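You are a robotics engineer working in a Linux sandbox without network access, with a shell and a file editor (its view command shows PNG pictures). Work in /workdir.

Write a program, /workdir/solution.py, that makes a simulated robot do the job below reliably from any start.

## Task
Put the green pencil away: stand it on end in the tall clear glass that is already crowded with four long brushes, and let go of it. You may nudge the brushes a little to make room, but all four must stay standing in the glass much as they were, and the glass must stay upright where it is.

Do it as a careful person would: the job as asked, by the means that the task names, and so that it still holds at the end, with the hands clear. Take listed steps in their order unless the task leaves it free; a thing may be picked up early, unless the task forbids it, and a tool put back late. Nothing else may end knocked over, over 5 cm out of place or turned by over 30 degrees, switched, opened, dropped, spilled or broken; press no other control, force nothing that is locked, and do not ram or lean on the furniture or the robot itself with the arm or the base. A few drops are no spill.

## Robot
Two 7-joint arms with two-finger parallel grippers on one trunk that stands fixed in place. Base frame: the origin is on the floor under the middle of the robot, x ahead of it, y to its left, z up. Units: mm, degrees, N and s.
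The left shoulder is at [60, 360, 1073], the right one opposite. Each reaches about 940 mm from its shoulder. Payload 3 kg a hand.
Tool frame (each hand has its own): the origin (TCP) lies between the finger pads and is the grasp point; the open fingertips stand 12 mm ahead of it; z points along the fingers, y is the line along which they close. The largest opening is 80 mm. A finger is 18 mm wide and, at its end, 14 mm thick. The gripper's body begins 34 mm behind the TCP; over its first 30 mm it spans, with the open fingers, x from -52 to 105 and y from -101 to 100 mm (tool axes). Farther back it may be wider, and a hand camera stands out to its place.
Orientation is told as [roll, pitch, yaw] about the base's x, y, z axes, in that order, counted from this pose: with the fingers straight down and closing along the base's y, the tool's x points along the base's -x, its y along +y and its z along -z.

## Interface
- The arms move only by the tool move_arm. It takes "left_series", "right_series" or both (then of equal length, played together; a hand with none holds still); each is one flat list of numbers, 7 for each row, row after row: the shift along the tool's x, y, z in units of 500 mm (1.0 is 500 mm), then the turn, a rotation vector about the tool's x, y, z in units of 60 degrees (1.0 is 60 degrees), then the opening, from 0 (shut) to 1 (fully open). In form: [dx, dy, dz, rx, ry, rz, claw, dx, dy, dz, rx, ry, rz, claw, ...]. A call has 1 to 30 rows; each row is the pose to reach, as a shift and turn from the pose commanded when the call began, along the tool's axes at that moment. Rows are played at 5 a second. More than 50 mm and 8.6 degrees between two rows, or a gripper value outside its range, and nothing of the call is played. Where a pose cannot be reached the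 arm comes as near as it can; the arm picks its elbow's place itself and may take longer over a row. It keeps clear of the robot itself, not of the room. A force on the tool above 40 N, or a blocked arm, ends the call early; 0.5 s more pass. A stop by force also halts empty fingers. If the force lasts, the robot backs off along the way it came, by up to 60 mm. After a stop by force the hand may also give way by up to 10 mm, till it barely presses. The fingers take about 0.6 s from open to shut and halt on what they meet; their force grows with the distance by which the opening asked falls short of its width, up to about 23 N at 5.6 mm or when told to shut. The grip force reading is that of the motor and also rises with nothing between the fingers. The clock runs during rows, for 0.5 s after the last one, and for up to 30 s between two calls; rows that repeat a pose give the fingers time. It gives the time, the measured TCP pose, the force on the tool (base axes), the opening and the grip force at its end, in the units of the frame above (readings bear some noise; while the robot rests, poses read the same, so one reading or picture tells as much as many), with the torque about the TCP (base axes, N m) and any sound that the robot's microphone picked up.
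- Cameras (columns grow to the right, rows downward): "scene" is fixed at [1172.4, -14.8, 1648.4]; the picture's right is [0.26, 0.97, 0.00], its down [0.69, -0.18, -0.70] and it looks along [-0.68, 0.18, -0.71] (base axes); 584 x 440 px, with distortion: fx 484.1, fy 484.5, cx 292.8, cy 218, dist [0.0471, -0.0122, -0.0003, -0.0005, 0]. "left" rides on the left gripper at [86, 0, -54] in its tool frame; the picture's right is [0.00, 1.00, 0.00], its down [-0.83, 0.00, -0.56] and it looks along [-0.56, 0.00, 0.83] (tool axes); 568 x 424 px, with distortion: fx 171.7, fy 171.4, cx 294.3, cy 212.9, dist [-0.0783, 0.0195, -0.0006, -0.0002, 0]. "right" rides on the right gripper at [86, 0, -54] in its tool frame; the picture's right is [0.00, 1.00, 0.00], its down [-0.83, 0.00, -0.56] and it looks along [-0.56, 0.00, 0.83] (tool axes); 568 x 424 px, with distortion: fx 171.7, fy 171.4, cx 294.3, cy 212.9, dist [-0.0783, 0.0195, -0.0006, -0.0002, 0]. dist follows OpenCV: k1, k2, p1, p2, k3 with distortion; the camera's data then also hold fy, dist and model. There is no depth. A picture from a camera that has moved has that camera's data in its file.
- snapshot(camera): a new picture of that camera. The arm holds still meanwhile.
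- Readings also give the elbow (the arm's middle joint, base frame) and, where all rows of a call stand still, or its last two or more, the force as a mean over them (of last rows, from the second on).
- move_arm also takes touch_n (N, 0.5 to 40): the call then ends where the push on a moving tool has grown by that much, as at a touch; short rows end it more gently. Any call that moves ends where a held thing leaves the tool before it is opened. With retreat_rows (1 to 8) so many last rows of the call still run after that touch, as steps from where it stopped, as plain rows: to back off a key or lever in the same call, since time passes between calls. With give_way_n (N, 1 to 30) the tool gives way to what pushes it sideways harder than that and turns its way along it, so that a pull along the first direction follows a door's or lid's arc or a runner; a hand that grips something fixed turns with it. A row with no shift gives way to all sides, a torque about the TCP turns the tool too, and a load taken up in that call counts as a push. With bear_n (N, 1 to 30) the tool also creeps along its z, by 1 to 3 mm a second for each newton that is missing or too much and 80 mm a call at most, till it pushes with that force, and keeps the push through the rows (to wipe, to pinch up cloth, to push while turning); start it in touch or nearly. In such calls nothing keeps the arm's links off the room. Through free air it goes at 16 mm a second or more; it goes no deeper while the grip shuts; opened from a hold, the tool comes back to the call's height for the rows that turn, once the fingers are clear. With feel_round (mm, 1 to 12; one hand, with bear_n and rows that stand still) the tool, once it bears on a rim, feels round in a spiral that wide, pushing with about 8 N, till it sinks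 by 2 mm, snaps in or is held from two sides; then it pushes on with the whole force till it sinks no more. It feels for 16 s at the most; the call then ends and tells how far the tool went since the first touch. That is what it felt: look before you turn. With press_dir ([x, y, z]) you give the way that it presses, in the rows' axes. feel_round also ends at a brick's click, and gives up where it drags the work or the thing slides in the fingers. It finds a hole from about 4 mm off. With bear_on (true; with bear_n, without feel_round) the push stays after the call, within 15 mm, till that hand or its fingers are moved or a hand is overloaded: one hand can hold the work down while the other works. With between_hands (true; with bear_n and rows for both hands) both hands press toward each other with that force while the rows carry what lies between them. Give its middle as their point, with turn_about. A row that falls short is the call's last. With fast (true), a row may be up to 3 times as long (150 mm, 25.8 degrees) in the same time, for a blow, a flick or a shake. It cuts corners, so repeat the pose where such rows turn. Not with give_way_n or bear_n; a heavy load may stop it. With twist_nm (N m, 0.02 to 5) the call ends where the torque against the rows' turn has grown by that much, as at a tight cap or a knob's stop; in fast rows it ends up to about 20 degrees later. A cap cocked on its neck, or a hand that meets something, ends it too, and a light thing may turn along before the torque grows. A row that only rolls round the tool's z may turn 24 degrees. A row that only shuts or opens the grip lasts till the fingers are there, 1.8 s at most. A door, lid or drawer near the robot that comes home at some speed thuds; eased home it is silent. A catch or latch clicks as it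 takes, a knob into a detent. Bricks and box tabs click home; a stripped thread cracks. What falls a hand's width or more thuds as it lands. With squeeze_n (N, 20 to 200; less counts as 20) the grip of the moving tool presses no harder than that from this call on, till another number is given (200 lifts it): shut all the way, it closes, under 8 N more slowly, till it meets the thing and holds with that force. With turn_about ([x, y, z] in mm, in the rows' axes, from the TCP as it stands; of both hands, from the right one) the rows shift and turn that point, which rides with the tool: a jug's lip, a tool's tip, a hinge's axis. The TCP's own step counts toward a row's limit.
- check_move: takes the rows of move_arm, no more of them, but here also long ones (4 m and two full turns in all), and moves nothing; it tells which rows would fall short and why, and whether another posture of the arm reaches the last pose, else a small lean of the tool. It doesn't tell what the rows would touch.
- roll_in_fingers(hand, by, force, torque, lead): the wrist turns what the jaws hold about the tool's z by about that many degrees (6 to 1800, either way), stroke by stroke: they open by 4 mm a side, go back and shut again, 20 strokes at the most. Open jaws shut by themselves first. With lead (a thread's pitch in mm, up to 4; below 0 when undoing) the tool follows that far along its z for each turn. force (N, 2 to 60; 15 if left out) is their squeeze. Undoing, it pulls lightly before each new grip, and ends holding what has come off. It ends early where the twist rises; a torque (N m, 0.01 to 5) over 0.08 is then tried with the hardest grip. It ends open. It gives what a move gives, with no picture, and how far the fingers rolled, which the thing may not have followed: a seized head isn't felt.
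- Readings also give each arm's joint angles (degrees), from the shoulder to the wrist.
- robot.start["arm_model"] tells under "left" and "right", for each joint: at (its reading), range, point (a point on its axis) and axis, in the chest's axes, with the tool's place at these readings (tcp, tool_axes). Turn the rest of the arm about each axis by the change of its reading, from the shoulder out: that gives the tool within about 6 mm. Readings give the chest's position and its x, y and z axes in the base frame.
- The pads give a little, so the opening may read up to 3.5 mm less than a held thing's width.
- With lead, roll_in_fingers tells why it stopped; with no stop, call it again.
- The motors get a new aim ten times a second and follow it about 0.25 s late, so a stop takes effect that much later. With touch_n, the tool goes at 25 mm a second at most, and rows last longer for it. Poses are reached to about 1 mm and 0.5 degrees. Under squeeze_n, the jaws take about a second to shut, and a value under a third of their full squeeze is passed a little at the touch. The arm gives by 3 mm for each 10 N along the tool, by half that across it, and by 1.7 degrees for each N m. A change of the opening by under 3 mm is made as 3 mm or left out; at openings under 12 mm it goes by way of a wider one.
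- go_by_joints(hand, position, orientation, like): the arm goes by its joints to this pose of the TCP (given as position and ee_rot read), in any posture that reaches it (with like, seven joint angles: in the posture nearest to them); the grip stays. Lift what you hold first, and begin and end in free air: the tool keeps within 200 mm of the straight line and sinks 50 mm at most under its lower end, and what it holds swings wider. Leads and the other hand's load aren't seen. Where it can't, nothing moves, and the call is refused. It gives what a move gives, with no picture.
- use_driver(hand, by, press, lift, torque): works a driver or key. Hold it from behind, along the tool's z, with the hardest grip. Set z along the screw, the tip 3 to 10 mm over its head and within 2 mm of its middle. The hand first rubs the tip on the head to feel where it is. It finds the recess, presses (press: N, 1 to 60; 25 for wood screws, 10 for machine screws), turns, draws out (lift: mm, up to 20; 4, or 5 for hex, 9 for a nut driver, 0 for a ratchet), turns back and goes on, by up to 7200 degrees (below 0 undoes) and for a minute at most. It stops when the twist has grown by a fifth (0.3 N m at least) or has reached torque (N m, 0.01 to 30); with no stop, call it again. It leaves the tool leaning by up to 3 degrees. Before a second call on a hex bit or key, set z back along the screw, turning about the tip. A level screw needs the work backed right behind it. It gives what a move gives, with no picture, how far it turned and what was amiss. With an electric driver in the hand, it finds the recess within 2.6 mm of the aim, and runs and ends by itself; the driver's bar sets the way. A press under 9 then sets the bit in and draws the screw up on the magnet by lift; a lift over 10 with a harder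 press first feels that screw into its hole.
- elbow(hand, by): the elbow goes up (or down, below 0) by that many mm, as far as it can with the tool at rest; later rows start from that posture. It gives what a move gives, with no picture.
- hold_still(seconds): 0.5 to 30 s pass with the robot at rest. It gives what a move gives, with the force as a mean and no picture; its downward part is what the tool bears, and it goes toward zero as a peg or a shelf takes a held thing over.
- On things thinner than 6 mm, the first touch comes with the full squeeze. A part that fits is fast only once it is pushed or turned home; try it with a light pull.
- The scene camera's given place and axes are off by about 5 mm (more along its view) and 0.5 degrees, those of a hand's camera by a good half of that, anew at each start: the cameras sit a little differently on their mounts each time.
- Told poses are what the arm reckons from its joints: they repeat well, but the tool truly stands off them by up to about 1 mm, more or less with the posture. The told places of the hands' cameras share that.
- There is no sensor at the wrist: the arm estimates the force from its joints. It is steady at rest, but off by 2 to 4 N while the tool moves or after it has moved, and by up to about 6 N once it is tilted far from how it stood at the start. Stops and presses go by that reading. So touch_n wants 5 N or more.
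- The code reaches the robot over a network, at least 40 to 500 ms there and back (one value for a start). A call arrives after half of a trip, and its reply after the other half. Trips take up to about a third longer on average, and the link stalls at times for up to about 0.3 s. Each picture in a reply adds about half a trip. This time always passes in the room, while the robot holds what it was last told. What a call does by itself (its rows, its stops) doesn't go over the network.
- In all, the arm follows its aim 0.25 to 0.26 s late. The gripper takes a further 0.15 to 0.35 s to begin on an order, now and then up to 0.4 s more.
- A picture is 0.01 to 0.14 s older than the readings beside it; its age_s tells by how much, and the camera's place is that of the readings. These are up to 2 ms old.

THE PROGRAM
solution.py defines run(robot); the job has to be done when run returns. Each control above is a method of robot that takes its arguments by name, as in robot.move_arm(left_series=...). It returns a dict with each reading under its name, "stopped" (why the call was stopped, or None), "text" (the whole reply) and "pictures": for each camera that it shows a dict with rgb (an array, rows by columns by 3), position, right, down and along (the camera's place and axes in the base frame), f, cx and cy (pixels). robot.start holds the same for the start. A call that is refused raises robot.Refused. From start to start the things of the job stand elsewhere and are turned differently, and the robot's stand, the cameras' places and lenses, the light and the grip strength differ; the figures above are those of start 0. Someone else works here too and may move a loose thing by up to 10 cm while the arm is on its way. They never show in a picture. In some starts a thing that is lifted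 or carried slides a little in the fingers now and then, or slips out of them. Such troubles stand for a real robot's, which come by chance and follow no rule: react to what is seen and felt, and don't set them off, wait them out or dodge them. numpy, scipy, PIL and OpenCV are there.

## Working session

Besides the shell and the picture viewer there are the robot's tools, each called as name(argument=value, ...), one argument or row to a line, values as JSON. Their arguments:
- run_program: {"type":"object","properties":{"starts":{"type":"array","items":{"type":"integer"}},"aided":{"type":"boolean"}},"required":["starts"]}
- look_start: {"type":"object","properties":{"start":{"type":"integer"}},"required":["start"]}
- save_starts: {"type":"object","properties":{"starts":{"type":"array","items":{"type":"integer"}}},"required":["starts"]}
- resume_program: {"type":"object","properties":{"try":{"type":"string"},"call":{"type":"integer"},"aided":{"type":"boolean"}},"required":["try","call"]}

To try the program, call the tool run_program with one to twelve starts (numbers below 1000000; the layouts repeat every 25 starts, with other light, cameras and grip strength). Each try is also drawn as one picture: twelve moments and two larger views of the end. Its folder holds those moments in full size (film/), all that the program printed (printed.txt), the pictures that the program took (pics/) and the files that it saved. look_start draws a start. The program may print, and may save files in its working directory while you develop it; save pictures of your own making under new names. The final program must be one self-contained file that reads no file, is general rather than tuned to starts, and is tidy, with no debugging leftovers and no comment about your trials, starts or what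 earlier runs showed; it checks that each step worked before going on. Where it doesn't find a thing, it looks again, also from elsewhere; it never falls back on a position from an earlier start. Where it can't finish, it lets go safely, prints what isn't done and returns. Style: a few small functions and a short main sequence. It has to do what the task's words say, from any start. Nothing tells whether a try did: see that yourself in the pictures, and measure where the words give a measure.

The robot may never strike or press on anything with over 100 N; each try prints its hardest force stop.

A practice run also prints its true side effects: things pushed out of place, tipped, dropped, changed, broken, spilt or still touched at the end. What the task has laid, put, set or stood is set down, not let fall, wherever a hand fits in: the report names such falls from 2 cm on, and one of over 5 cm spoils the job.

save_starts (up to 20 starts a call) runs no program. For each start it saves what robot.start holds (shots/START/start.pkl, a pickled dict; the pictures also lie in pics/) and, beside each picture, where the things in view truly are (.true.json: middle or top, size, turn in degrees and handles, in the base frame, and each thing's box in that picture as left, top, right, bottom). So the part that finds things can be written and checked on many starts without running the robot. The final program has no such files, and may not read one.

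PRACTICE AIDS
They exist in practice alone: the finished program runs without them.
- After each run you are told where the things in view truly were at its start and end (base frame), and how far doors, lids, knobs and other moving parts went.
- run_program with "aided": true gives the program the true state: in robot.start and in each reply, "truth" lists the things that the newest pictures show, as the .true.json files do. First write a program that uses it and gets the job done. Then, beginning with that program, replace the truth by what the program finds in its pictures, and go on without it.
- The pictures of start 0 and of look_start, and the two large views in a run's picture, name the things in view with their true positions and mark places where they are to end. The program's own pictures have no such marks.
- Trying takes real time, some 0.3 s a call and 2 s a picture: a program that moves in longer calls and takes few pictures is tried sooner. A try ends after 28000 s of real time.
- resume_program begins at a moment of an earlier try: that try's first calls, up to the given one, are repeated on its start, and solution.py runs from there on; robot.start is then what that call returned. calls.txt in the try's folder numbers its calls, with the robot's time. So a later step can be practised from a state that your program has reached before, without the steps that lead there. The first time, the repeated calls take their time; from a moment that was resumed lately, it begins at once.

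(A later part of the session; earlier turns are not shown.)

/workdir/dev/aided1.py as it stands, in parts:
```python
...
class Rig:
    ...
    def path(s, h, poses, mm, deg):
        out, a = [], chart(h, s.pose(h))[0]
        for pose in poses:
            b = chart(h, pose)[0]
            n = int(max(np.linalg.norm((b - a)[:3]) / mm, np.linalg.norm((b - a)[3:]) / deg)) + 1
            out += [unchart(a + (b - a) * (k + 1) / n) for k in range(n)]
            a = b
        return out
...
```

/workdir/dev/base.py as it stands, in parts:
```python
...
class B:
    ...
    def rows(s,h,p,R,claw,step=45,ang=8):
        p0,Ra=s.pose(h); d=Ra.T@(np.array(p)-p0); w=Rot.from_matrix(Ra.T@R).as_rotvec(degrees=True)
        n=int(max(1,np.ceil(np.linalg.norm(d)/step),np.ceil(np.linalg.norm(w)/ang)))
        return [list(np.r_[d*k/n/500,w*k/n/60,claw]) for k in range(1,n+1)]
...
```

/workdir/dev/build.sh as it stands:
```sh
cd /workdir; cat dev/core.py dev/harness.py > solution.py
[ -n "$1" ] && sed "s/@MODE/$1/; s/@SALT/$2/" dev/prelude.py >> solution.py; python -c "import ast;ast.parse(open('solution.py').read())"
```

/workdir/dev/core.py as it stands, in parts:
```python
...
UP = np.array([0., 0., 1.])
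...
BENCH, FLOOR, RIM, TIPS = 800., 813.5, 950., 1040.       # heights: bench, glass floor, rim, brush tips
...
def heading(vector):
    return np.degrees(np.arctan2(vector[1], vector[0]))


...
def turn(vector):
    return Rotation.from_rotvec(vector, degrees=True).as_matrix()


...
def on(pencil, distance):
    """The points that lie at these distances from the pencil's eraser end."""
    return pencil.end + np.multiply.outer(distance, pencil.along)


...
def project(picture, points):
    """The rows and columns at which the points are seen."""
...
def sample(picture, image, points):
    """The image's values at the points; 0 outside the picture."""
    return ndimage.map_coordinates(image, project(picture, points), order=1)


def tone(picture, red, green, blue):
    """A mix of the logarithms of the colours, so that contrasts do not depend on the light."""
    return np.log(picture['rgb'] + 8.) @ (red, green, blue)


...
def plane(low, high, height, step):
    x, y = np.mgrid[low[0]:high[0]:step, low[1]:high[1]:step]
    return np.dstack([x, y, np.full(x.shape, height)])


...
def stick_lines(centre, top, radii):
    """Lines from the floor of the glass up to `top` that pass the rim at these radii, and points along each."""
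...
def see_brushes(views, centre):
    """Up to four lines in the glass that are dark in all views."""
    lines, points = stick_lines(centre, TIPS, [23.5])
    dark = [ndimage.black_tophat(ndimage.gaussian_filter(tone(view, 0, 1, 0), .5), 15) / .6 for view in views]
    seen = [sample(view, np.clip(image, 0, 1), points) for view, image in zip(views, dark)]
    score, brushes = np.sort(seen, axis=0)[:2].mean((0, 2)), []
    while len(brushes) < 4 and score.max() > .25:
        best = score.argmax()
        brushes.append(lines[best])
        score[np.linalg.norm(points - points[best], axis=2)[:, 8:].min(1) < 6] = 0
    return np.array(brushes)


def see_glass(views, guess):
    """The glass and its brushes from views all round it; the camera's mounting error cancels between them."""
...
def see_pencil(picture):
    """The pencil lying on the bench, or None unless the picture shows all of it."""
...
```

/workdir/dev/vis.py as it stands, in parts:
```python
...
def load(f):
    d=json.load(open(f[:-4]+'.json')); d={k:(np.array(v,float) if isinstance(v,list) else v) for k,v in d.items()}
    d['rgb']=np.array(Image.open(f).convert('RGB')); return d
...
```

View /workdir/runs/043_start408/film.png

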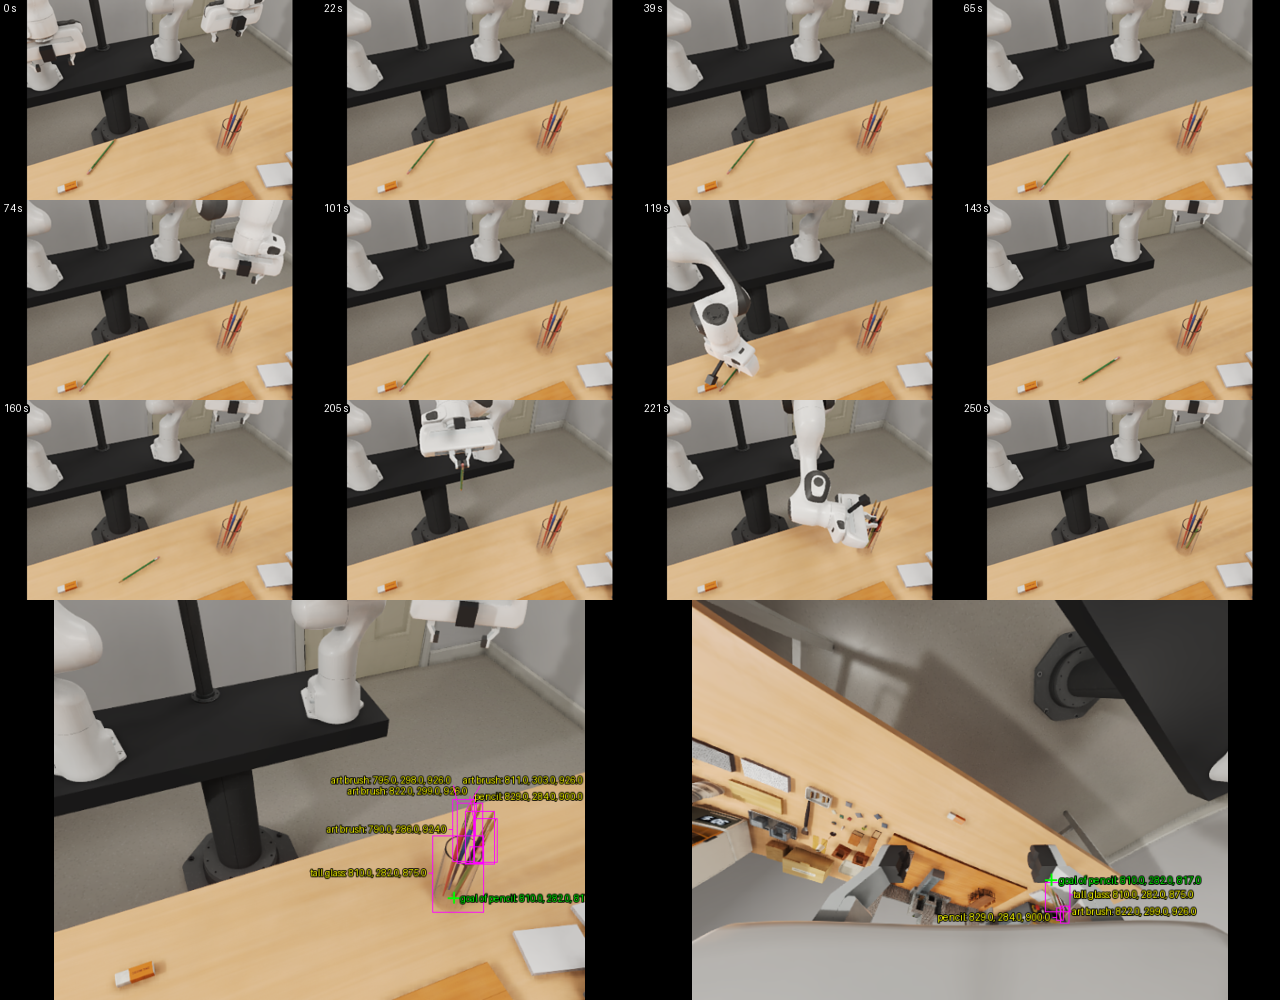

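```bash
cd /workdir; cat > dev/track.py <<'E'
import sys,glob,json,numpy as np
sys.path.insert(0,'/workdir/dev')
from PIL import Image
import core
np.set_printoptions(suppress=True,precision=0)
for d in sys.argv[1:]:
    print(d)
    base=json.load(open(sorted(glob.glob(d+'/pics/*scene.json'))[0]))
    for f in sorted(glob.glob(d+'/pics/*scene.png')):
        try: j=json.load(open(f[:-4]+'.json'))
        except Exception: j=base
        p={k:(np.array(v) if isinstance(v,list) else v) for k,v in j.items()}
        p['rgb']=np.array(Image.open(f).convert('RGB'))
        p.setdefault('f',p.get('fx'))
        s=core.see_pencil(p)
        print('  ',f[-13:], s and (core.on(s,86)[:2], round(core.heading(s.along))))
E
python dev/track.py runs/043_start401 runs/043_start408 runs/043_start410 runs/043_start403 runs/043_start405 runs/043_start406 runs/043_start402
```

```text
runs/043_start401
   000_scene.png (array([795., -40.]), 116)
   003_scene.png (array([795., -40.]), 116)
   055_scene.png (array([769., -55.]), 105)
   087_scene.png (array([ 750., -131.]), 104)
   123_scene.png (array([ 770., -100.]), -75)
   151_scene.png (array([756., -81.]), -95)
   180_scene.png None
   189_scene.png None
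runs/043_start408
   000_scene.png (array([ 656., -171.]), 131)
   003_scene.png (array([ 656., -171.]), 131)
   033_scene.png (array([ 709., -205.]), 131)
   070_scene.png (array([764., -53.]), -75)
   100_scene.png None
   109_scene.png None
runs/043_start410
   000_scene.png (array([ 749., -162.]), 118)
   003_scene.png (array([ 749., -163.]), 118)
   033_scene.png (array([ 796., -200.]), 118)
   069_scene.png (array([782., -92.]), -76)
   102_scene.png (array([717., 316.]), -72)
   111_scene.png None
runs/043_start403
   000_scene.png (array([ 764., -156.]), -55)
   003_scene.png (array([ 764., -156.]), -55)
   034_scene.png (array([ 725., -209.]), -58)
   068_scene.png None
   078_scene.png None
runs/043_start405
   000_scene.png (array([699.,  33.]), 155)
   003_scene.png (array([699.,  33.]), 155)
   084_scene.png (array([766., 146.]), -163)
   158_scene.png None
   229_scene.png None
   238_scene.png None
runs/043_start406
   000_scene.png (array([776., -83.]), -141)
   003_scene.png (array([775., -83.]), -141)
   038_scene.png (array([870., -72.]), -141)
   075_scene.png (array([ 722., -102.]), -90)
   107_scene.png None
   116_scene.png None
runs/043_start402
   000_scene.png (array([ 808., -167.]), -84)
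   003_scene.png (array([ 808., -167.]), -84)
   039_scene.png (array([771., -47.]), -89)
   070_scene.png (array([728., 286.]), -60)
   080_scene.png (array([705., 285.]), -44)
```

run_program(
  starts=[412,413,414,415,416,417,418,419,420,421,422,423],
)

```text
start 412: the program ran to its end; ended at 329 s after 171 calls; force stops 0; side effects: none; picture: runs/044_start412/film.png
truly, at the start (base frame, mm): pencil middle [740.0, -20.0, 804.0], turned -9.0 degrees; tall glass middle [782.0, -84.0, 875.0], turned -2.0 degrees; art brush middle [802.0, -78.0, 926.0], turned 16.0 degrees; art brush middle [796.0, -68.0, 926.0], turned 48.0 degrees; art brush middle [780.0, -62.0, 926.0], turned 96.0 degrees; art brush middle [769.0, -69.0, 924.0], turned 92.0 degrees
truly, at the end (base frame, mm): pencil middle [789.0, -102.0, 900.0], turned 104.0 degrees; tall glass middle [782.0, -84.0, 875.0], turned -2.0 degrees; art brush middle [802.0, -78.0, 926.0], turned 16.0 degrees; art brush middle [796.0, -68.0, 926.0], turned 48.0 degrees; art brush middle [780.0, -62.0, 926.0], turned 96.0 degrees; art brush middle [769.0, -69.0, 924.0], turned 92.0 degrees
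truly, parts that move: engraver emergency stop slides from 0 (shut) to 6 (open) mm: 0 at the start, 0 to 0 on the way, 0 at the end
Trying again: the fingers did not shut on the pencil
Done: the pencil stands in the glass, and the brushes are as they were.

start 413: the program ran to its end; ended at 363 s after 141 calls; force stops 0; side effects: none; picture: runs/044_start413/film.png
truly, at the start (base frame, mm): pencil middle [779.0, 81.0, 804.0], turned -48.0 degrees; tall glass middle [741.0, 231.0, 875.0], turned 65.0 degrees; art brush middle [744.0, 252.0, 926.0], turned 84.0 degrees; art brush middle [732.0, 250.0, 926.0], turned 115.0 degrees; art brush middle [720.0, 237.0, 926.0], turned 163.0 degrees; art brush middle [722.0, 225.0, 924.0], turned 160.0 degrees
truly, at the end (base frame, mm): pencil middle [742.0, 217.0, 898.0], turned 65.0 degrees; tall glass middle [741.0, 231.0, 875.0], turned 65.0 degrees; art brush middle [744.0, 252.0, 926.0], turned 84.0 degrees; art brush middle [732.0, 250.0, 926.0], turned 115.0 degrees; art brush middle [720.0, 237.0, 926.0], turned 163.0 degrees; art brush middle [722.0, 225.0, 924.0], turned 160.0 degrees
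truly, parts that move: engraver emergency stop slides from 0 (shut) to 6 (open) mm: 0 at the start, 0 to 0 on the way, 0 at the end
Trying again: the fingers did not shut on the pencil
Trying again: the pencil has slipped out of the fingers
Done: the pencil stands in the glass, and the brushes are as they were.

start 414: the program ran to its end; ended at 115 s after 42 calls; force stops 0; side effects: none; picture: runs/044_start414/film.png
truly, at the start (base frame, mm): pencil middle [818.0, 177.0, 804.0], turned 71.0 degrees; tall glass middle [684.0, 270.0, 875.0], turned -140.0 degrees; art brush middle [673.0, 252.0, 926.0], turned -121.0 degrees; art brush middle [684.0, 248.0, 926.0], turned -90.0 degrees; art brush middle [700.0, 255.0, 926.0], turned -42.0 degrees; art brush middle [704.0, 268.0, 924.0], turned -45.0 degrees
truly, at the end (base frame, mm): pencil middle [688.0, 284.0, 898.0], turned -143.0 degrees; tall glass middle [684.0, 270.0, 875.0], turned -140.0 degrees; art brush middle [673.0, 252.0, 926.0], turned -121.0 degrees; art brush middle [684.0, 248.0, 926.0], turned -90.0 degrees; art brush middle [700.0, 255.0, 926.0], turned -42.0 degrees; art brush middle [704.0, 268.0, 924.0], turned -45.0 degrees
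truly, parts that move: engraver emergency stop slides from 0 (shut) to 6 (open) mm: 0 at the start, 0 to 0 on the way, 0 at the end
Done: the pencil stands in the glass, and the brushes are as they were.

start 415: the program ran to its end; ended at 356 s after 136 calls; force stops 0; side effects: none; picture: runs/044_start415/film.png
truly, at the start (base frame, mm): pencil middle [802.0, 44.0, 804.0], turned 36.0 degrees; tall glass middle [881.0, 269.0, 875.0], turned -123.0 degrees; art brush middle [876.0, 249.0, 926.0], turned -104.0 degrees; art brush middle [888.0, 248.0, 926.0], turned -73.0 degrees; art brush middle [901.0, 260.0, 926.0], turned -25.0 degrees; art brush middle [901.0, 272.0, 924.0], turned -28.0 degrees; eraser middle [750.0, -113.0, 806.0], turned -90.0 degrees
truly, at the end (base frame, mm): pencil middle [863.0, 276.0, 900.0], turned -36.0 degrees; tall glass middle [881.0, 269.0, 875.0], turned -123.0 degrees; art brush middle [876.0, 249.0, 926.0], turned -104.0 degrees; art brush middle [888.0, 248.0, 926.0], turned -73.0 degrees; art brush middle [901.0, 260.0, 926.0], turned -25.0 degrees; art brush middle [901.0, 272.0, 924.0], turned -28.0 degrees
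truly, parts that move: engraver emergency stop slides from 0 (shut) to 6 (open) mm: 0 at the start, 0 to 0 on the way, 0 at the end; engraver hood turns from 0 (shut) to 135 (open) degrees: -0 at the start, -0 to -0 on the way, -0 at the end
Trying again: the pencil has slipped out of the fingers
Trying again: the pencil has slipped out of the fingers
Trying again: the pencil has slipped out of the fingers
Done: the pencil stands in the glass, and the brushes are as they were.

start 416: the program ran to its end; ended at 223 s after 148 calls; force stops 0; side effects: none; picture: runs/044_start416/film.png
truly, at the start (base frame, mm): pencil middle [795.0, -154.0, 804.0], turned 92.0 degrees; tall glass middle [891.0, -44.0, 875.0], turned -173.0 degrees; art brush middle [872.0, -53.0, 926.0], turned -154.0 degrees; art brush middle [879.0, -62.0, 926.0], turned -123.0 degrees; art brush middle [897.0, -65.0, 926.0], turned -75.0 degrees; art brush middle [906.0, -57.0, 924.0], turned -78.0 degrees
truly, at the end (base frame, mm): pencil middle [883.0, -27.0, 899.0], turned -60.0 degrees; tall glass middle [891.0, -44.0, 875.0], turned -173.0 degrees; art brush middle [872.0, -53.0, 926.0], turned -154.0 degrees; art brush middle [879.0, -62.0, 926.0], turned -123.0 degrees; art brush middle [897.0, -65.0, 926.0], turned -75.0 degrees; art brush middle [906.0, -57.0, 924.0], turned -78.0 degrees
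Done: the pencil stands in the glass, and the brushes are as they were.

start 417: the program ran to its end; ended at 356 s after 139 calls; force stops 0; side effects: none; picture: runs/044_start417/film.png
truly, at the start (base frame, mm): pencil middle [726.0, -37.0, 804.0], turned 79.0 degrees; tall glass middle [933.0, 221.0, 875.0], turned -109.0 degrees; art brush middle [932.0, 200.0, 926.0], turned -91.0 degrees; art brush middle [944.0, 202.0, 926.0], turned -60.0 degrees; art brush middle [955.0, 216.0, 926.0], turned -12.0 degrees; art brush middle [951.0, 229.0, 924.0], turned -15.0 degrees; eraser middle [800.0, -224.0, 806.0], turned -90.0 degrees
truly, at the end (base frame, mm): pencil middle [912.0, 224.0, 900.0], turned -22.0 degrees; tall glass middle [933.0, 221.0, 875.0], turned -109.0 degrees; art brush middle [932.0, 200.0, 926.0], turned -91.0 degrees; art brush middle [944.0, 202.0, 926.0], turned -60.0 degrees; art brush middle [955.0, 216.0, 926.0], turned -12.0 degrees; art brush middle [951.0, 229.0, 924.0], turned -15.0 degrees
truly, parts that move: engraver emergency stop slides from 0 (shut) to 6 (open) mm: 0 at the start, 0 to 0 on the way, 0 at the end; engraver hood turns from 0 (shut) to 135 (open) degrees: -0 at the start, -0 to -0 on the way, -0 at the end
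Trying again: the pencil has slipped out of the fingers
Trying again: the pencil has slipped out of the fingers
Trying again: the pencil has slipped out of the fingers
Done: the pencil stands in the glass, and the brushes are as they were.

start 418: the program ran to its end; ended at 103 s after 42 calls; force stops 0; side effects: none; picture: runs/044_start418/film.png
truly, at the start (base frame, mm): pencil middle [697.0, -104.0, 804.0], turned -113.0 degrees; tall glass middle [741.0, 278.0, 875.0], turned -55.0 degrees; art brush middle [758.0, 265.0, 926.0], turned -36.0 degrees; art brush middle [763.0, 276.0, 926.0], turned -5.0 degrees; art brush middle [757.0, 293.0, 926.0], turned 43.0 degrees; art brush middle [745.0, 298.0, 924.0], turned 40.0 degrees
truly, at the end (base frame, mm): pencil middle [736.0, 261.0, 899.0], turned 74.0 degrees; tall glass middle [741.0, 278.0, 875.0], turned -54.0 degrees; art brush middle [758.0, 265.0, 926.0], turned -36.0 degrees; art brush middle [763.0, 276.0, 926.0], turned -5.0 degrees; art brush middle [757.0, 293.0, 926.0], turned 43.0 degrees; art brush middle [745.0, 298.0, 924.0], turned 40.0 degrees
truly, parts that move: engraver emergency stop slides from 0 (shut) to 6 (open) mm: 0 at the start, 0 to 0 on the way, 0 at the end
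Done: the pencil stands in the glass, and the brushes are as they were.

start 419: the program ran to its end; ended at 306 s after 101 calls; force stops 0; side effects: none; picture: runs/044_start419/film.png
truly, at the start (base frame, mm): pencil middle [719.0, -295.0, 804.0], turned -135.0 degrees; tall glass middle [738.0, -170.0, 875.0], turned -130.0 degrees; art brush middle [730.0, -190.0, 926.0], turned -112.0 degrees; art brush middle [742.0, -191.0, 926.0], turned -80.0 degrees; art brush middle [757.0, -182.0, 926.0], turned -32.0 degrees; art brush middle [758.0, -169.0, 924.0], turned -35.0 degrees
truly, at the end (base frame, mm): pencil middle [728.0, -159.0, 899.0], turned -73.0 degrees; tall glass middle [738.0, -170.0, 875.0], turned -130.0 degrees; art brush middle [730.0, -190.0, 926.0], turned -112.0 degrees; art brush middle [742.0, -191.0, 926.0], turned -80.0 degrees; art brush middle [757.0, -182.0, 926.0], turned -32.0 degrees; art brush middle [758.0, -169.0, 924.0], turned -35.0 degrees
Trying again: the pencil has slipped out of the fingers
Done: the pencil stands in the glass, and the brushes are as they were.

start 420: the program ran to its end; ended at 248 s after 93 calls; force stops 0; side effects: none; picture: runs/044_start420/film.png
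truly, at the start (base frame, mm): pencil middle [674.0, -125.0, 804.0], turned 62.0 degrees; tall glass middle [769.0, 325.0, 875.0], turned -69.0 degrees; art brush middle [782.0, 308.0, 926.0], turned -51.0 degrees; art brush middle [789.0, 318.0, 926.0], turned -20.0 degrees; art brush middle [788.0, 335.0, 926.0], turned 28.0 degrees; art brush middle [778.0, 343.0, 924.0], turned 25.0 degrees; eraser middle [750.0, -77.0, 806.0], turned -90.0 degrees
truly, at the end (base frame, mm): pencil middle [760.0, 308.0, 900.0], turned 73.0 degrees; tall glass middle [769.0, 325.0, 875.0], turned -69.0 degrees; art brush middle [782.0, 308.0, 926.0], turned -51.0 degrees; art brush middle [790.0, 318.0, 926.0], turned -20.0 degrees; art brush middle [788.0, 335.0, 926.0], turned 28.0 degrees; art brush middle [778.0, 343.0, 924.0], turned 25.0 degrees
truly, parts that move: engraver emergency stop slides from 0 (shut) to 6 (open) mm: 0 at the start, 0 to 0 on the way, 0 at the end; engraver hood turns from 0 (shut) to 135 (open) degrees: -0 at the start, -0 to -0 on the way, -0 at the end
Trying again: something is in the way of the hand
Done: the pencil stands in the glass, and the brushes are as they were.

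start 421: the program ran to its end; ended at 326 s after 146 calls; force stops 0; side effects: none; picture: runs/044_start421/film.png
truly, at the start (base frame, mm): pencil middle [922.0, -112.0, 804.0], turned 15.0 degrees; tall glass middle [894.0, 66.0, 875.0], turned -80.0 degrees; art brush middle [904.0, 47.0, 926.0], turned -62.0 degrees; art brush middle [913.0, 55.0, 926.0], turned -30.0 degrees; art brush middle [915.0, 73.0, 926.0], turned 17.0 degrees; art brush middle [906.0, 82.0, 924.0], turned 14.0 degrees
truly, at the end (base frame, mm): pencil middle [876.0, 66.0, 899.0], turned 9.0 degrees; tall glass middle [894.0, 66.0, 875.0], turned -80.0 degrees; art brush middle [904.0, 47.0, 926.0], turned -62.0 degrees; art brush middle [913.0, 55.0, 926.0], turned -31.0 degrees; art brush middle [915.0, 73.0, 926.0], turned 17.0 degrees; art brush middle [906.0, 82.0, 924.0], turned 14.0 degrees
Trying again: the fingers did not shut on the pencil
The pencil stands in the glass, but not all four brushes are seen as they were.

start 422: the program ran to its end; ended at 194 s after 70 calls; force stops 0; side effects: none; picture: runs/044_start422/film.png
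truly, at the start (base frame, mm): pencil middle [826.0, -114.0, 804.0], turned 78.0 degrees; tall glass middle [774.0, 191.0, 875.0], turned 123.0 degrees; art brush middle [758.0, 204.0, 926.0], turned 141.0 degrees; art brush middle [753.0, 194.0, 926.0], turned 172.0 degrees; art brush middle [757.0, 177.0, 926.0], turned -140.0 degrees; art brush middle [769.0, 172.0, 924.0], turned -143.0 degrees
truly, at the end (base frame, mm): pencil middle [786.0, 199.0, 899.0], turned -143.0 degrees; tall glass middle [774.0, 191.0, 875.0], turned 123.0 degrees; art brush middle [758.0, 204.0, 926.0], turned 141.0 degrees; art brush middle [753.0, 194.0, 926.0], turned 172.0 degrees; art brush middle [757.0, 177.0, 926.0], turned -140.0 degrees; art brush middle [769.0, 172.0, 924.0], turned -143.0 degrees; eraser middle [750.0, -359.0, 806.0], turned -90.0 degrees
truly, parts that move: engraver emergency stop slides from 0 (shut) to 6 (open) mm: 0 at the start, 0 to 0 on the way, 0 at the end; engraver hood turns from 0 (shut) to 135 (open) degrees: -0 at the start, -0 to -0 on the way, -0 at the end
Done: the pencil stands in the glass, and the brushes are as they were.

start 423: the program ran to its end; ended at 313 s after 130 calls; force stops 0; side effects: none; picture: runs/044_start423/film.png
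truly, at the start (base frame, mm): pencil middle [798.0, -63.0, 804.0], turned -6.0 degrees; tall glass middle [801.0, 46.0, 875.0], turned -57.0 degrees; art brush middle [817.0, 33.0, 926.0], turned -39.0 degrees; art brush middle [822.0, 43.0, 926.0], turned -7.0 degrees; art brush middle [818.0, 60.0, 926.0], turned 41.0 degrees; art brush middle [806.0, 65.0, 924.0], turned 37.0 degrees
truly, at the end (base frame, mm): pencil middle [808.0, 29.0, 899.0], turned 151.0 degrees; tall glass middle [801.0, 46.0, 875.0], turned -57.0 degrees; art brush middle [818.0, 33.0, 926.0], turned -34.0 degrees; art brush middle [822.0, 43.0, 926.0], turned -7.0 degrees; art brush middle [818.0, 60.0, 926.0], turned 41.0 degrees; art brush middle [806.0, 65.0, 924.0], turned 37.0 degrees
Trying again: the fingers did not shut on the pencil
Done: the pencil stands in the glass, and the brushes are as they were.
```

```bash
cd /workdir; cat > dev/regl.py <<'E'
import sys,glob,json,numpy as np,cv2
sys.path.insert(0,'/workdir/dev')
from PIL import Image
import core
np.set_printoptions(suppress=True,precision=0,linewidth=200)
def load(f):
    j=json.load(open(f[:-4]+'.json')); p={k:(np.array(v) if isinstance(v,list) else v) for k,v in j.items()}
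    p['rgb']=np.array(Image.open(f).convert('RGB')); p.setdefault('f',p.get('fx')); return p
def looks(d):
    fs=sorted(glob.glob(d+'/pics/*.png'))[3:]
    return [fs[i+1:i+4] for i,f in enumerate(fs) if 'scene' in f and len(fs[i+1:i+4])==3 and all('scene' not in g for g in fs[i+1:i+4])]
if __name__=='__main__':
    d=sys.argv[1]; c=np.array([float(sys.argv[2]),float(sys.argv[3]),0]); rows=[]
    for fs in looks(d):
        g=core.see_glass([load(f) for f in fs],c)
        print(fs[0][-13:], g and (g.centre[:2], [(b[0,:2]-g.centre[:2],b[1,:2]-g.centre[:2]) for b in g.brushes]))
        row=[]
        for v in g.views:
            im=cv2.resize(v['rgb'],None,fx=3,fy=3,interpolation=cv2.INTER_CUBIC)
            for b in g.brushes:
                for q in core.project(v,np.linspace(b[0],b[1],14)).T: cv2.circle(im,(int(q[1]*3+1),int(q[0]*3+1)),2,(0,255,255),-1)
            r,cc=(core.project(v,g.centre[None]+[0,0,950])[:,0]*3).astype(int)
            im=np.pad(im,((300,300),(300,300),(0,0)))
            row.append(im[r+300-200:r+300+200,cc+300-230:cc+300+230])
        rows.append(np.hstack(row))
    Image.fromarray(np.vstack([rows[0],rows[-1]])).save('/workdir/dev/out.png')
E
python dev/regl.py runs/044_start421 894 66
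```

```text
/005_left.png (array([892.,  67.]), [(array([ 16., -16.]), array([  7., -24.])), (array([20., -8.]), array([ 20., -15.])), (array([24., -4.]), array([-28.,  40.])), (array([16.,  4.]), array([26., 11.]))])
/042_left.png (array([892.,  67.]), [(array([ 16., -16.]), array([  7., -24.])), (array([20., -8.]), array([ 20., -15.])), (array([20.,  4.]), array([24.,  8.])), (array([24., -4.]), array([-28.,  40.]))])
/071_left.png (array([892.,  67.]), [(array([ 12., -12.]), array([  9., -27.])), (array([20., -8.]), array([ 20., -15.])), (array([16.,  4.]), array([27.,  8.])), (array([24., -4.]), array([-28.,  40.]))])
/129_left.png (array([892.,  67.]), [(array([ 16., -16.]), array([  7., -24.])), (array([20., -8.]), array([ 20., -15.])), (array([24., -4.]), array([-28.,  40.])), (array([16.,  4.]), array([27.,  8.]))])
/169_left.png (array([892.,  67.]), [(array([ 12., -12.]), array([  9., -27.])), (array([-4., -4.]), array([-36.,   8.])), (array([20., -8.]), array([ 20., -15.])), (array([24., -4.]), array([-28.,  40.]))])
```

View /workdir/dev/out.png

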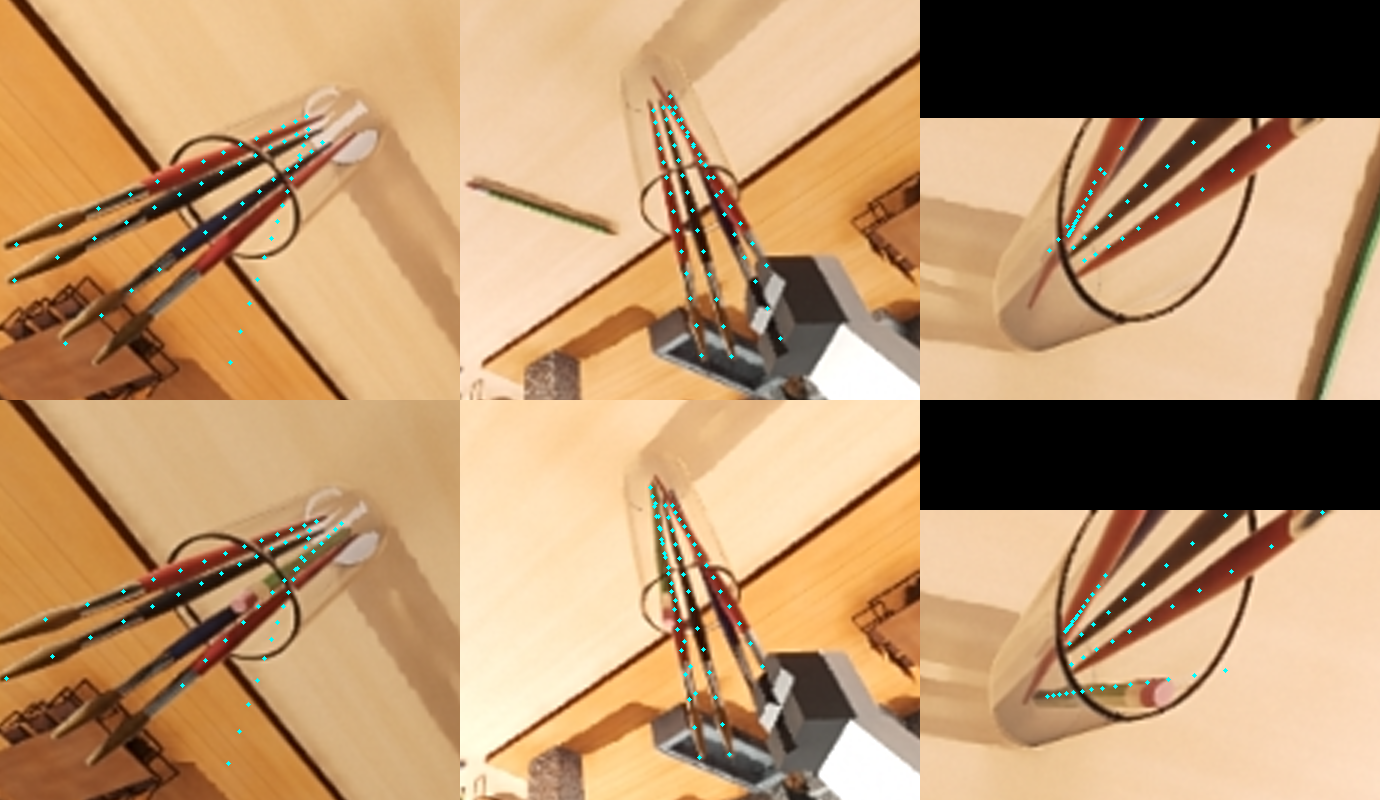

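```bash
cd /workdir; cat > dev/brushset.py <<'E'
import sys,glob,pickle,numpy as np
sys.path.insert(0,'/workdir/dev')
import core
from regl import load,looks
# glass x, y, yaw for each layout (from the practice reports)
G={0:(641,468,-169),1:(737,202,-31),2:(770,231,-22),3:(758,225,-80),4:(772,92,114),5:(762,-93,46),6:(784,171,-89),7:(859,238,-94),8:(810,282,36),9:(707,-29,51),10:(808,255,-105),11:(697,195,-106),12:(782,-84,-2),13:(741,231,65),14:(684,270,-140),15:(881,269,-123),16:(891,-44,-173),17:(933,221,-109),18:(741,278,-55),19:(738,-170,-130),20:(769,325,-69),21:(894,66,-80),22:(774,191,123),23:(801,46,-57)}
out=[]
for d in sorted(glob.glob('runs/029_*')+glob.glob('runs/033_*')+glob.glob('runs/032_*')+glob.glob('runs/028_*')+glob.glob('runs/04[34]_*')):
    s=int(d.split('start')[1]); 
    if s%25 not in G: continue
    x,y,a=G[s%25]; L=looks(d)
    done='stands in the glass' in open(d+'/printed.txt').read()
    for k in sorted({0,len(L)-1}):
        g=core.see_glass([load(f) for f in L[k]],np.array([x,y,0.]))
        if g is None or np.linalg.norm(g.centre[:2]-(x,y))>8: print('skip',d,k); continue
        out.append(dict(name=d,k=k,last=k>0 and done,yaw=a,centre=g.centre,views=g.views,brushes=g.brushes))
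pickle.dump(out,open('dev/brushset.pkl','wb')); print(len(out))
E
time python dev/brushset.py
```

```text
skip runs/028_start110 0
skip runs/032_start29 0
118
real	0m26.895s
user	0m23.581s
sys	0m3.254s
```

```bash
cd /workdir; cat > dev/brusheval.py <<'E'
import sys,pickle,numpy as np
sys.path.insert(0,'/workdir/dev')
import core
from core import *
np.set_printoptions(suppress=True,precision=1,linewidth=200)
S=pickle.load(open('/workdir/dev/brushset.pkl','rb'))
def local(e,b): return (b-e['centre'])@turn(e['yaw']*UP)
# true middles in the glass's frame, from layout 12
MID=(np.array([(802,-78,926),(796,-68,926),(780,-62,926),(769,-69,924)])-(782,-84,0))@turn(-2*UP)
def at(b,z): return b[:,0]+((z-b[:,0,2])/(b[:,1,2]-b[:,0,2]))[:,None]*(b[:,1]-b[:,0])
allb=np.concatenate([local(e,e['brushes']) for e in S if not e['last']])
TRUE=np.array([np.median(allb[np.linalg.norm(at(allb,m[2])-m,axis=1)<4],axis=0) for m in MID])
def errors(e,b):
    b=local(e,b); d=np.maximum(np.linalg.norm(TRUE[:,None,1]-b[None,:,1],axis=2),np.linalg.norm(at(TRUE,920)[:,None]-at(b,920)[None],axis=2))
    return d.min(1),d.min(0)
def report(f,loud=False):
    for last in (False,True):
        E=[(e,*errors(e,f(e))) for e in S if e['last']==last]
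        print('last' if last else 'first',len(E),'missed>12',sum((m>12).any() for e,m,g in E),'missed>25',sum((m>25).any() for e,m,g in E),'ghost>20',sum((g>20).any() for e,m,g in E),'n<4',sum(len(g)<4 for e,m,g in E),'mean',np.mean([m.mean() for e,m,g in E]).round(2))
        if loud:
            for e,m,g in E:
                if m.max()>12 or g.max()>20: print('   ',e['name'],e['k'],m,g)
if __name__=='__main__':
    print(TRUE); report(lambda e:e['brushes'],True)
E
python dev/brusheval.py
```

```text
[[[  13.6    4.   813.5]
  [  27.7    9.2 1040. ]]

 [[   6.5   11.9  813.5]
  [  21.3   22.3 1040. ]]

 [[  -4.4   13.3  813.5]
  [  -2.7   29.9 1040. ]]

 [[  -9.3   -6.3  813.5]
  [ -16.    36.  1040. ]]]
first 61 missed>12 10 missed>25 1 ghost>20 2 n<4 0 mean 3.62
    runs/029_start16 0 [ 4.   3.4 14.  26.7] [ 3.4 14.7  4.  14. ]
    runs/029_start16 18 [ 4.   3.4  3.8 13.9] [3.4 4.  7.9 3.8]
    runs/032_start48 0 [ 1.4  0.7  2.1 13.3] [ 1.4 15.   0.7  2.1]
    runs/032_start91 0 [ 4.   3.   5.4 18.9] [ 4.   3.  14.7  5.4]
    runs/033_start304 0 [14.7  0.7  2.1  1.4] [ 0.7  1.4  2.1 11.3]
    runs/033_start304 3 [14.7  0.7  2.1  1.4] [ 0.7  1.4  2.1 12.8]
    runs/044_start416 0 [ 6.6  3.4  2.2 16.6] [10.5  3.4  6.6  2.2]
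    runs/044_start417 0 [ 2.3  6.5  3.9 13.2] [ 6.5  3.9 58.9  2.3]
    runs/044_start421 0 [ 7.4  6.   4.  13.1] [ 7.4  6.  63.1  4. ]
    runs/044_start422 0 [ 1.4  2.4  3.5 14. ] [ 2.4  3.5  1.4 11.2]
last 57 missed>12 13 missed>25 1 ghost>20 5 n<4 0 mean 4.21
    runs/029_start17 2 [ 2.1  5.   1.8 14.4] [ 5.   2.1 70.   1.8]
    runs/029_start21 2 [ 4.9  1.  14.1  2. ] [ 4.9  1.   2.  60.8]
    runs/029_start23 1 [ 3.3  5.4  1.6 12.3] [12.3  3.3  5.4  1.6]
    runs/032_start46 2 [ 7.4  6.  14.1  2. ] [ 7.4  6.  63.1  2. ]
    runs/032_start48 1 [ 1.4  0.7  2.  12.4] [ 1.4 12.4  0.7  2. ]
    runs/032_start91 2 [19.1 11.5  7.5 16.5] [11.5 19.1 17.2  7.5]
    runs/033_start311 1 [13.6  4.8  1.4  3.1] [ 4.8  1.4  3.1 10.7]
    runs/044_start414 1 [ 8.3  3.3  1.3 12.4] [ 3.3  8.3 12.4  1.3]
    runs/044_start416 2 [12.9  2.1 10.5 24.5] [10.5  2.1 15.  14.1]
    runs/044_start417 5 [ 3.3  2.3  1.8 16.4] [ 2.3  1.8  3.3 68.6]
    runs/044_start421 4 [ 4.9  6.  24.9 39.6] [ 4.9 60.2  6.  63.1]
    runs/044_start422 2 [ 3.7  0.7  3.5 14. ] [ 0.7  3.5  3.7 11.2]
    runs/044_start423 4 [ 3.4  0.7  1.7 15.3] [ 3.4  0.7  1.7 15.3]
```

```bash
cd /workdir; cat > dev/brushvar.py <<'E'
import sys; sys.path.insert(0,'/workdir/dev')
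from brusheval import *
lines0,points0=stick_lines(np.zeros(3),TIPS,[23.5])
for e in S:
    pts=points0+e['centre']
    dark=[ndimage.black_tophat(ndimage.gaussian_filter(tone(v,0,1,0),.5),15)/.6 for v in e['views']]
    e['seen']=np.array([sample(v,np.clip(i,0,1),pts) for v,i in zip(e['views'],dark)],np.float16)
    e['vis']=np.array([sample(v,np.ones(v['rgb'].shape[:2]),pts)>.5 for v in e['views']])
    e['green']=np.array([sample(v,np.clip((lambda g:g-np.median(sample(v,g,plane(e['centre']-(0,100,0),e['centre']+100,BENCH,5))))(ndimage.gaussian_filter(tone(v,-.5,1,-.5),.7))/.08-.25,0,1),pts) for v in e['views']],np.float16)
def pick(e,score,r=6,first=8,n=4):
    out=[]; score=score.copy()
    while len(out)<n and score.max()>.1:
        b=score.argmax(); out.append(lines0[b]+e['centre'])
        score[np.linalg.norm(points0-points0[b],axis=2)[:,first:].min(1)<r]=0
    return np.array(out)
def s_now(e): return np.sort(e['seen'].astype(float),axis=0)[:2].mean((0,2))
def s_minvis(e): return np.where(e['vis'],e['seen'].astype(float),1).min(0).mean(1)
def s_two(e): return np.sort(np.where(e['vis'],e['seen'].astype(float),1),axis=0)[:2].mean((0,2))
def s_viewmin(e): return ((e['seen'].astype(float)*e['vis']).sum(2)/np.maximum(e['vis'].sum(2),1)+(e['vis'].sum(2)<4)).min(0)
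def s_viewprod(e): return np.minimum((e['seen'].astype(float)*e['vis']).sum(2)/np.maximum(e['vis'].sum(2),1)+(e['vis'].sum(2)<4),1).prod(0)**(1/3)
def s_prod(e): return (np.where(e['vis'],e['seen'].astype(float),1).prod(0)).mean(1)
def s_mix(e): return (s_now(e)+s_minvis(e))/2
for f in (s_now,s_minvis,s_two,s_viewmin,s_viewprod,s_prod,s_mix):
    for r,first in ((6,8),(6,12),(8,12)):
        print(f.__name__,r,first); report(lambda e:pick(e,f(e),r,first))
E
time python dev/brushvar.py | paste - - -
```

```text
s_now 6 8	first 61 missed>12 10 missed>25 1 ghost>20 2 n<4 0 mean 3.62	last 57 missed>12 13 missed>25 1 ghost>20 5 n<4 0 mean 4.21
s_now 6 12	first 61 missed>12 14 missed>25 0 ghost>20 2 n<4 0 mean 3.91	last 57 missed>12 14 missed>25 1 ghost>20 5 n<4 0 mean 4.48
s_now 8 12	first 61 missed>12 12 missed>25 1 ghost>20 2 n<4 0 mean 3.72	last 57 missed>12 11 missed>25 1 ghost>20 6 n<4 0 mean 4.11
s_minvis 6 8	first 61 missed>12 23 missed>25 0 ghost>20 0 n<4 0 mean 5.17	last 57 missed>12 23 missed>25 0 ghost>20 15 n<4 0 mean 5.08
s_minvis 6 12	first 61 missed>12 24 missed>25 1 ghost>20 1 n<4 0 mean 5.42	last 57 missed>12 23 missed>25 0 ghost>20 11 n<4 0 mean 5.42
s_minvis 8 12	first 61 missed>12 21 missed>25 0 ghost>20 1 n<4 0 mean 5.11	last 57 missed>12 23 missed>25 0 ghost>20 20 n<4 0 mean 5.13
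s_two 6 8	first 61 missed>12 9 missed>25 0 ghost>20 1 n<4 0 mean 3.73	last 57 missed>12 8 missed>25 0 ghost>20 0 n<4 0 mean 3.67
s_two 6 12	first 61 missed>12 12 missed>25 0 ghost>20 1 n<4 0 mean 3.95	last 57 missed>12 9 missed>25 0 ghost>20 0 n<4 0 mean 3.9
s_two 8 12	first 61 missed>12 11 missed>25 0 ghost>20 1 n<4 0 mean 3.71	last 57 missed>12 6 missed>25 0 ghost>20 1 n<4 0 mean 3.63
s_viewmin 6 8	first 61 missed>12 39 missed>25 5 ghost>20 3 n<4 0 mean 7.97	last 57 missed>12 36 missed>25 2 ghost>20 11 n<4 0 mean 7.63
s_viewmin 6 12	first 61 missed>12 42 missed>25 5 ghost>20 4 n<4 0 mean 8.08	last 57 missed>12 36 missed>25 3 ghost>20 7 n<4 0 mean 7.75
s_viewmin 8 12	first 61 missed>12 37 missed>25 1 ghost>20 7 n<4 0 mean 7.6	last 57 missed>12 36 missed>25 1 ghost>20 16 n<4 0 mean 7.42
s_viewprod 6 8	first 61 missed>12 12 missed>25 0 ghost>20 0 n<4 0 mean 4.03	last 57 missed>12 10 missed>25 0 ghost>20 1 n<4 0 mean 4.02
s_viewprod 6 12	first 61 missed>12 17 missed>25 0 ghost>20 0 n<4 0 mean 4.46	last 57 missed>12 12 missed>25 0 ghost>20 0 n<4 0 mean 4.35
s_viewprod 8 12	first 61 missed>12 14 missed>25 0 ghost>20 0 n<4 0 mean 4.13	last 57 missed>12 10 missed>25 0 ghost>20 1 n<4 0 mean 4.13
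s_prod 6 8	first 61 missed>12 18 missed>25 0 ghost>20 2 n<4 1 mean 4.63	last 57 missed>12 17 missed>25 0 ghost>20 10 n<4 0 mean 4.55
s_prod 6 12	first 61 missed>12 22 missed>25 0 ghost>20 1 n<4 0 mean 5.0	last 57 missed>12 22 missed>25 0 ghost>20 8 n<4 0 mean 5.12
s_prod 8 12	first 61 missed>12 19 missed>25 0 ghost>20 3 n<4 1 mean 4.75	last 57 missed>12 18 missed>25 0 ghost>20 14 n<4 0 mean 4.8
s_mix 6 8	first 61 missed>12 16 missed>25 0 ghost>20 1 n<4 0 mean 4.16	last 57 missed>12 14 missed>25 0 ghost>20 7 n<4 0 mean 4.21
s_mix 6 12	first 61 missed>12 20 missed>25 0 ghost>20 1 n<4 0 mean 4.63	last 57 missed>12 14 missed>25 0 ghost>20 2 n<4 0 mean 4.41
s_mix 8 12	first 61 missed>12 15 missed>25 0 ghost>20 1 n<4 0 mean 4.19	last 57 missed>12 13 missed>25 0 ghost>20 6 n<4 0 mean 4.11
real	1m43.630s
user	1m31.213s
sys	0m12.599s
```

```bash
cd /workdir; python - <<'E'
s=open('dev/core.py').read()
a='''"""Up to four lines in the glass that are dark in all views."""'''
b='''"""Up to four lines in the glass that are dark in all views, as far as these show them."""'''
c="seen = [sample(view, np.clip(image, 0, 1), points) for view, image in zip(views, dark)]"
d="seen = [1 - sample(view, np.clip(1 - image, 0, 1), points) for view, image in zip(views, dark)]"
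assert s.count(a)==1 and s.count(c)==1
open('dev/core.py','w').write(s.replace(a,b).replace(c,d))
E
cp dev/core.py dev/core_v11.py; python - <<'E'
import sys; sys.path.insert(0,'/workdir/dev')
from brusheval import *
report(lambda e: core.see_brushes(e['views'],e['centre']),True)
E
cp dev/core.py solution.py; diff dev/core_v10.py solution.py; md5sum solution.py
```

```text
first 61 missed>12 9 missed>25 0 ghost>20 1 n<4 0 mean 3.73
    runs/029_start16 0 [12.8  3.4  3.4 11.2] [ 7.9  3.4  3.4 10.9]
    runs/029_start16 18 [13.9  0.8  5.6 13.4] [ 7.8 11.6  0.8  5.6]
    runs/032_start48 0 [ 1.4  0.7  2.1 13.3] [ 1.4 15.   0.7  2.1]
    runs/032_start91 0 [22.5  9.3  5.6 13.4] [ 7.8 11.6  5.6  9.3]
    runs/033_start304 0 [14.7  0.7  2.1  1.4] [ 0.7  1.4  2.1 11.3]
    runs/033_start304 3 [14.7  0.7  2.1  1.4] [ 0.7  1.4  2.1 12.8]
    runs/044_start416 0 [12.8  3.4  4.6 11.2] [10.5 11.2  4.6  3.4]
    runs/044_start417 0 [24.6 10.1  3.9  6.4] [ 3.9 10.1  6.4 58.9]
    runs/044_start422 0 [ 1.4  2.4  3.5 14. ] [ 2.4  3.5  1.4 11.2]
last 57 missed>12 8 missed>25 0 ghost>20 0 n<4 0 mean 3.67
    runs/029_start23 1 [ 3.3  5.4  1.6 12.3] [12.3  3.3  5.4  1.6]
    runs/032_start48 1 [ 1.4  0.7  2.  12.4] [ 1.4 12.4  0.7  2. ]
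    runs/032_start91 2 [19.1 11.   7.5 16.5] [11.   7.5 19.1 13.6]
    runs/033_start311 1 [13.6  4.8  1.4  3.1] [ 4.8  1.4  3.1 10.7]
    runs/044_start414 1 [ 8.3  3.3  1.3 12.4] [ 3.3  8.3 12.4  1.3]
    runs/044_start416 2 [12.9  2.1  3.8 13. ] [10.5 13.   3.8  2.1]
    runs/044_start422 2 [ 3.7  0.7  3.5 14. ] [ 0.7  3.5  3.7 11.2]
    runs/044_start423 4 [ 3.4  0.7  1.7 15.3] [ 3.4  0.7  1.7 15.3]
239c239
<     """Up to four lines in the glass that are dark in all views."""
---
>     """Up to four lines in the glass that are dark in all views, as far as these show them."""
242c242
<     seen = [sample(view, np.clip(image, 0, 1), points) for view, image in zip(views, dark)]
---
>     seen = [1 - sample(view, np.clip(1 - image, 0, 1), points) for view, image in zip(views, dark)]
a85c9660227c338b411ebbbf75c2c766  solution.py
```

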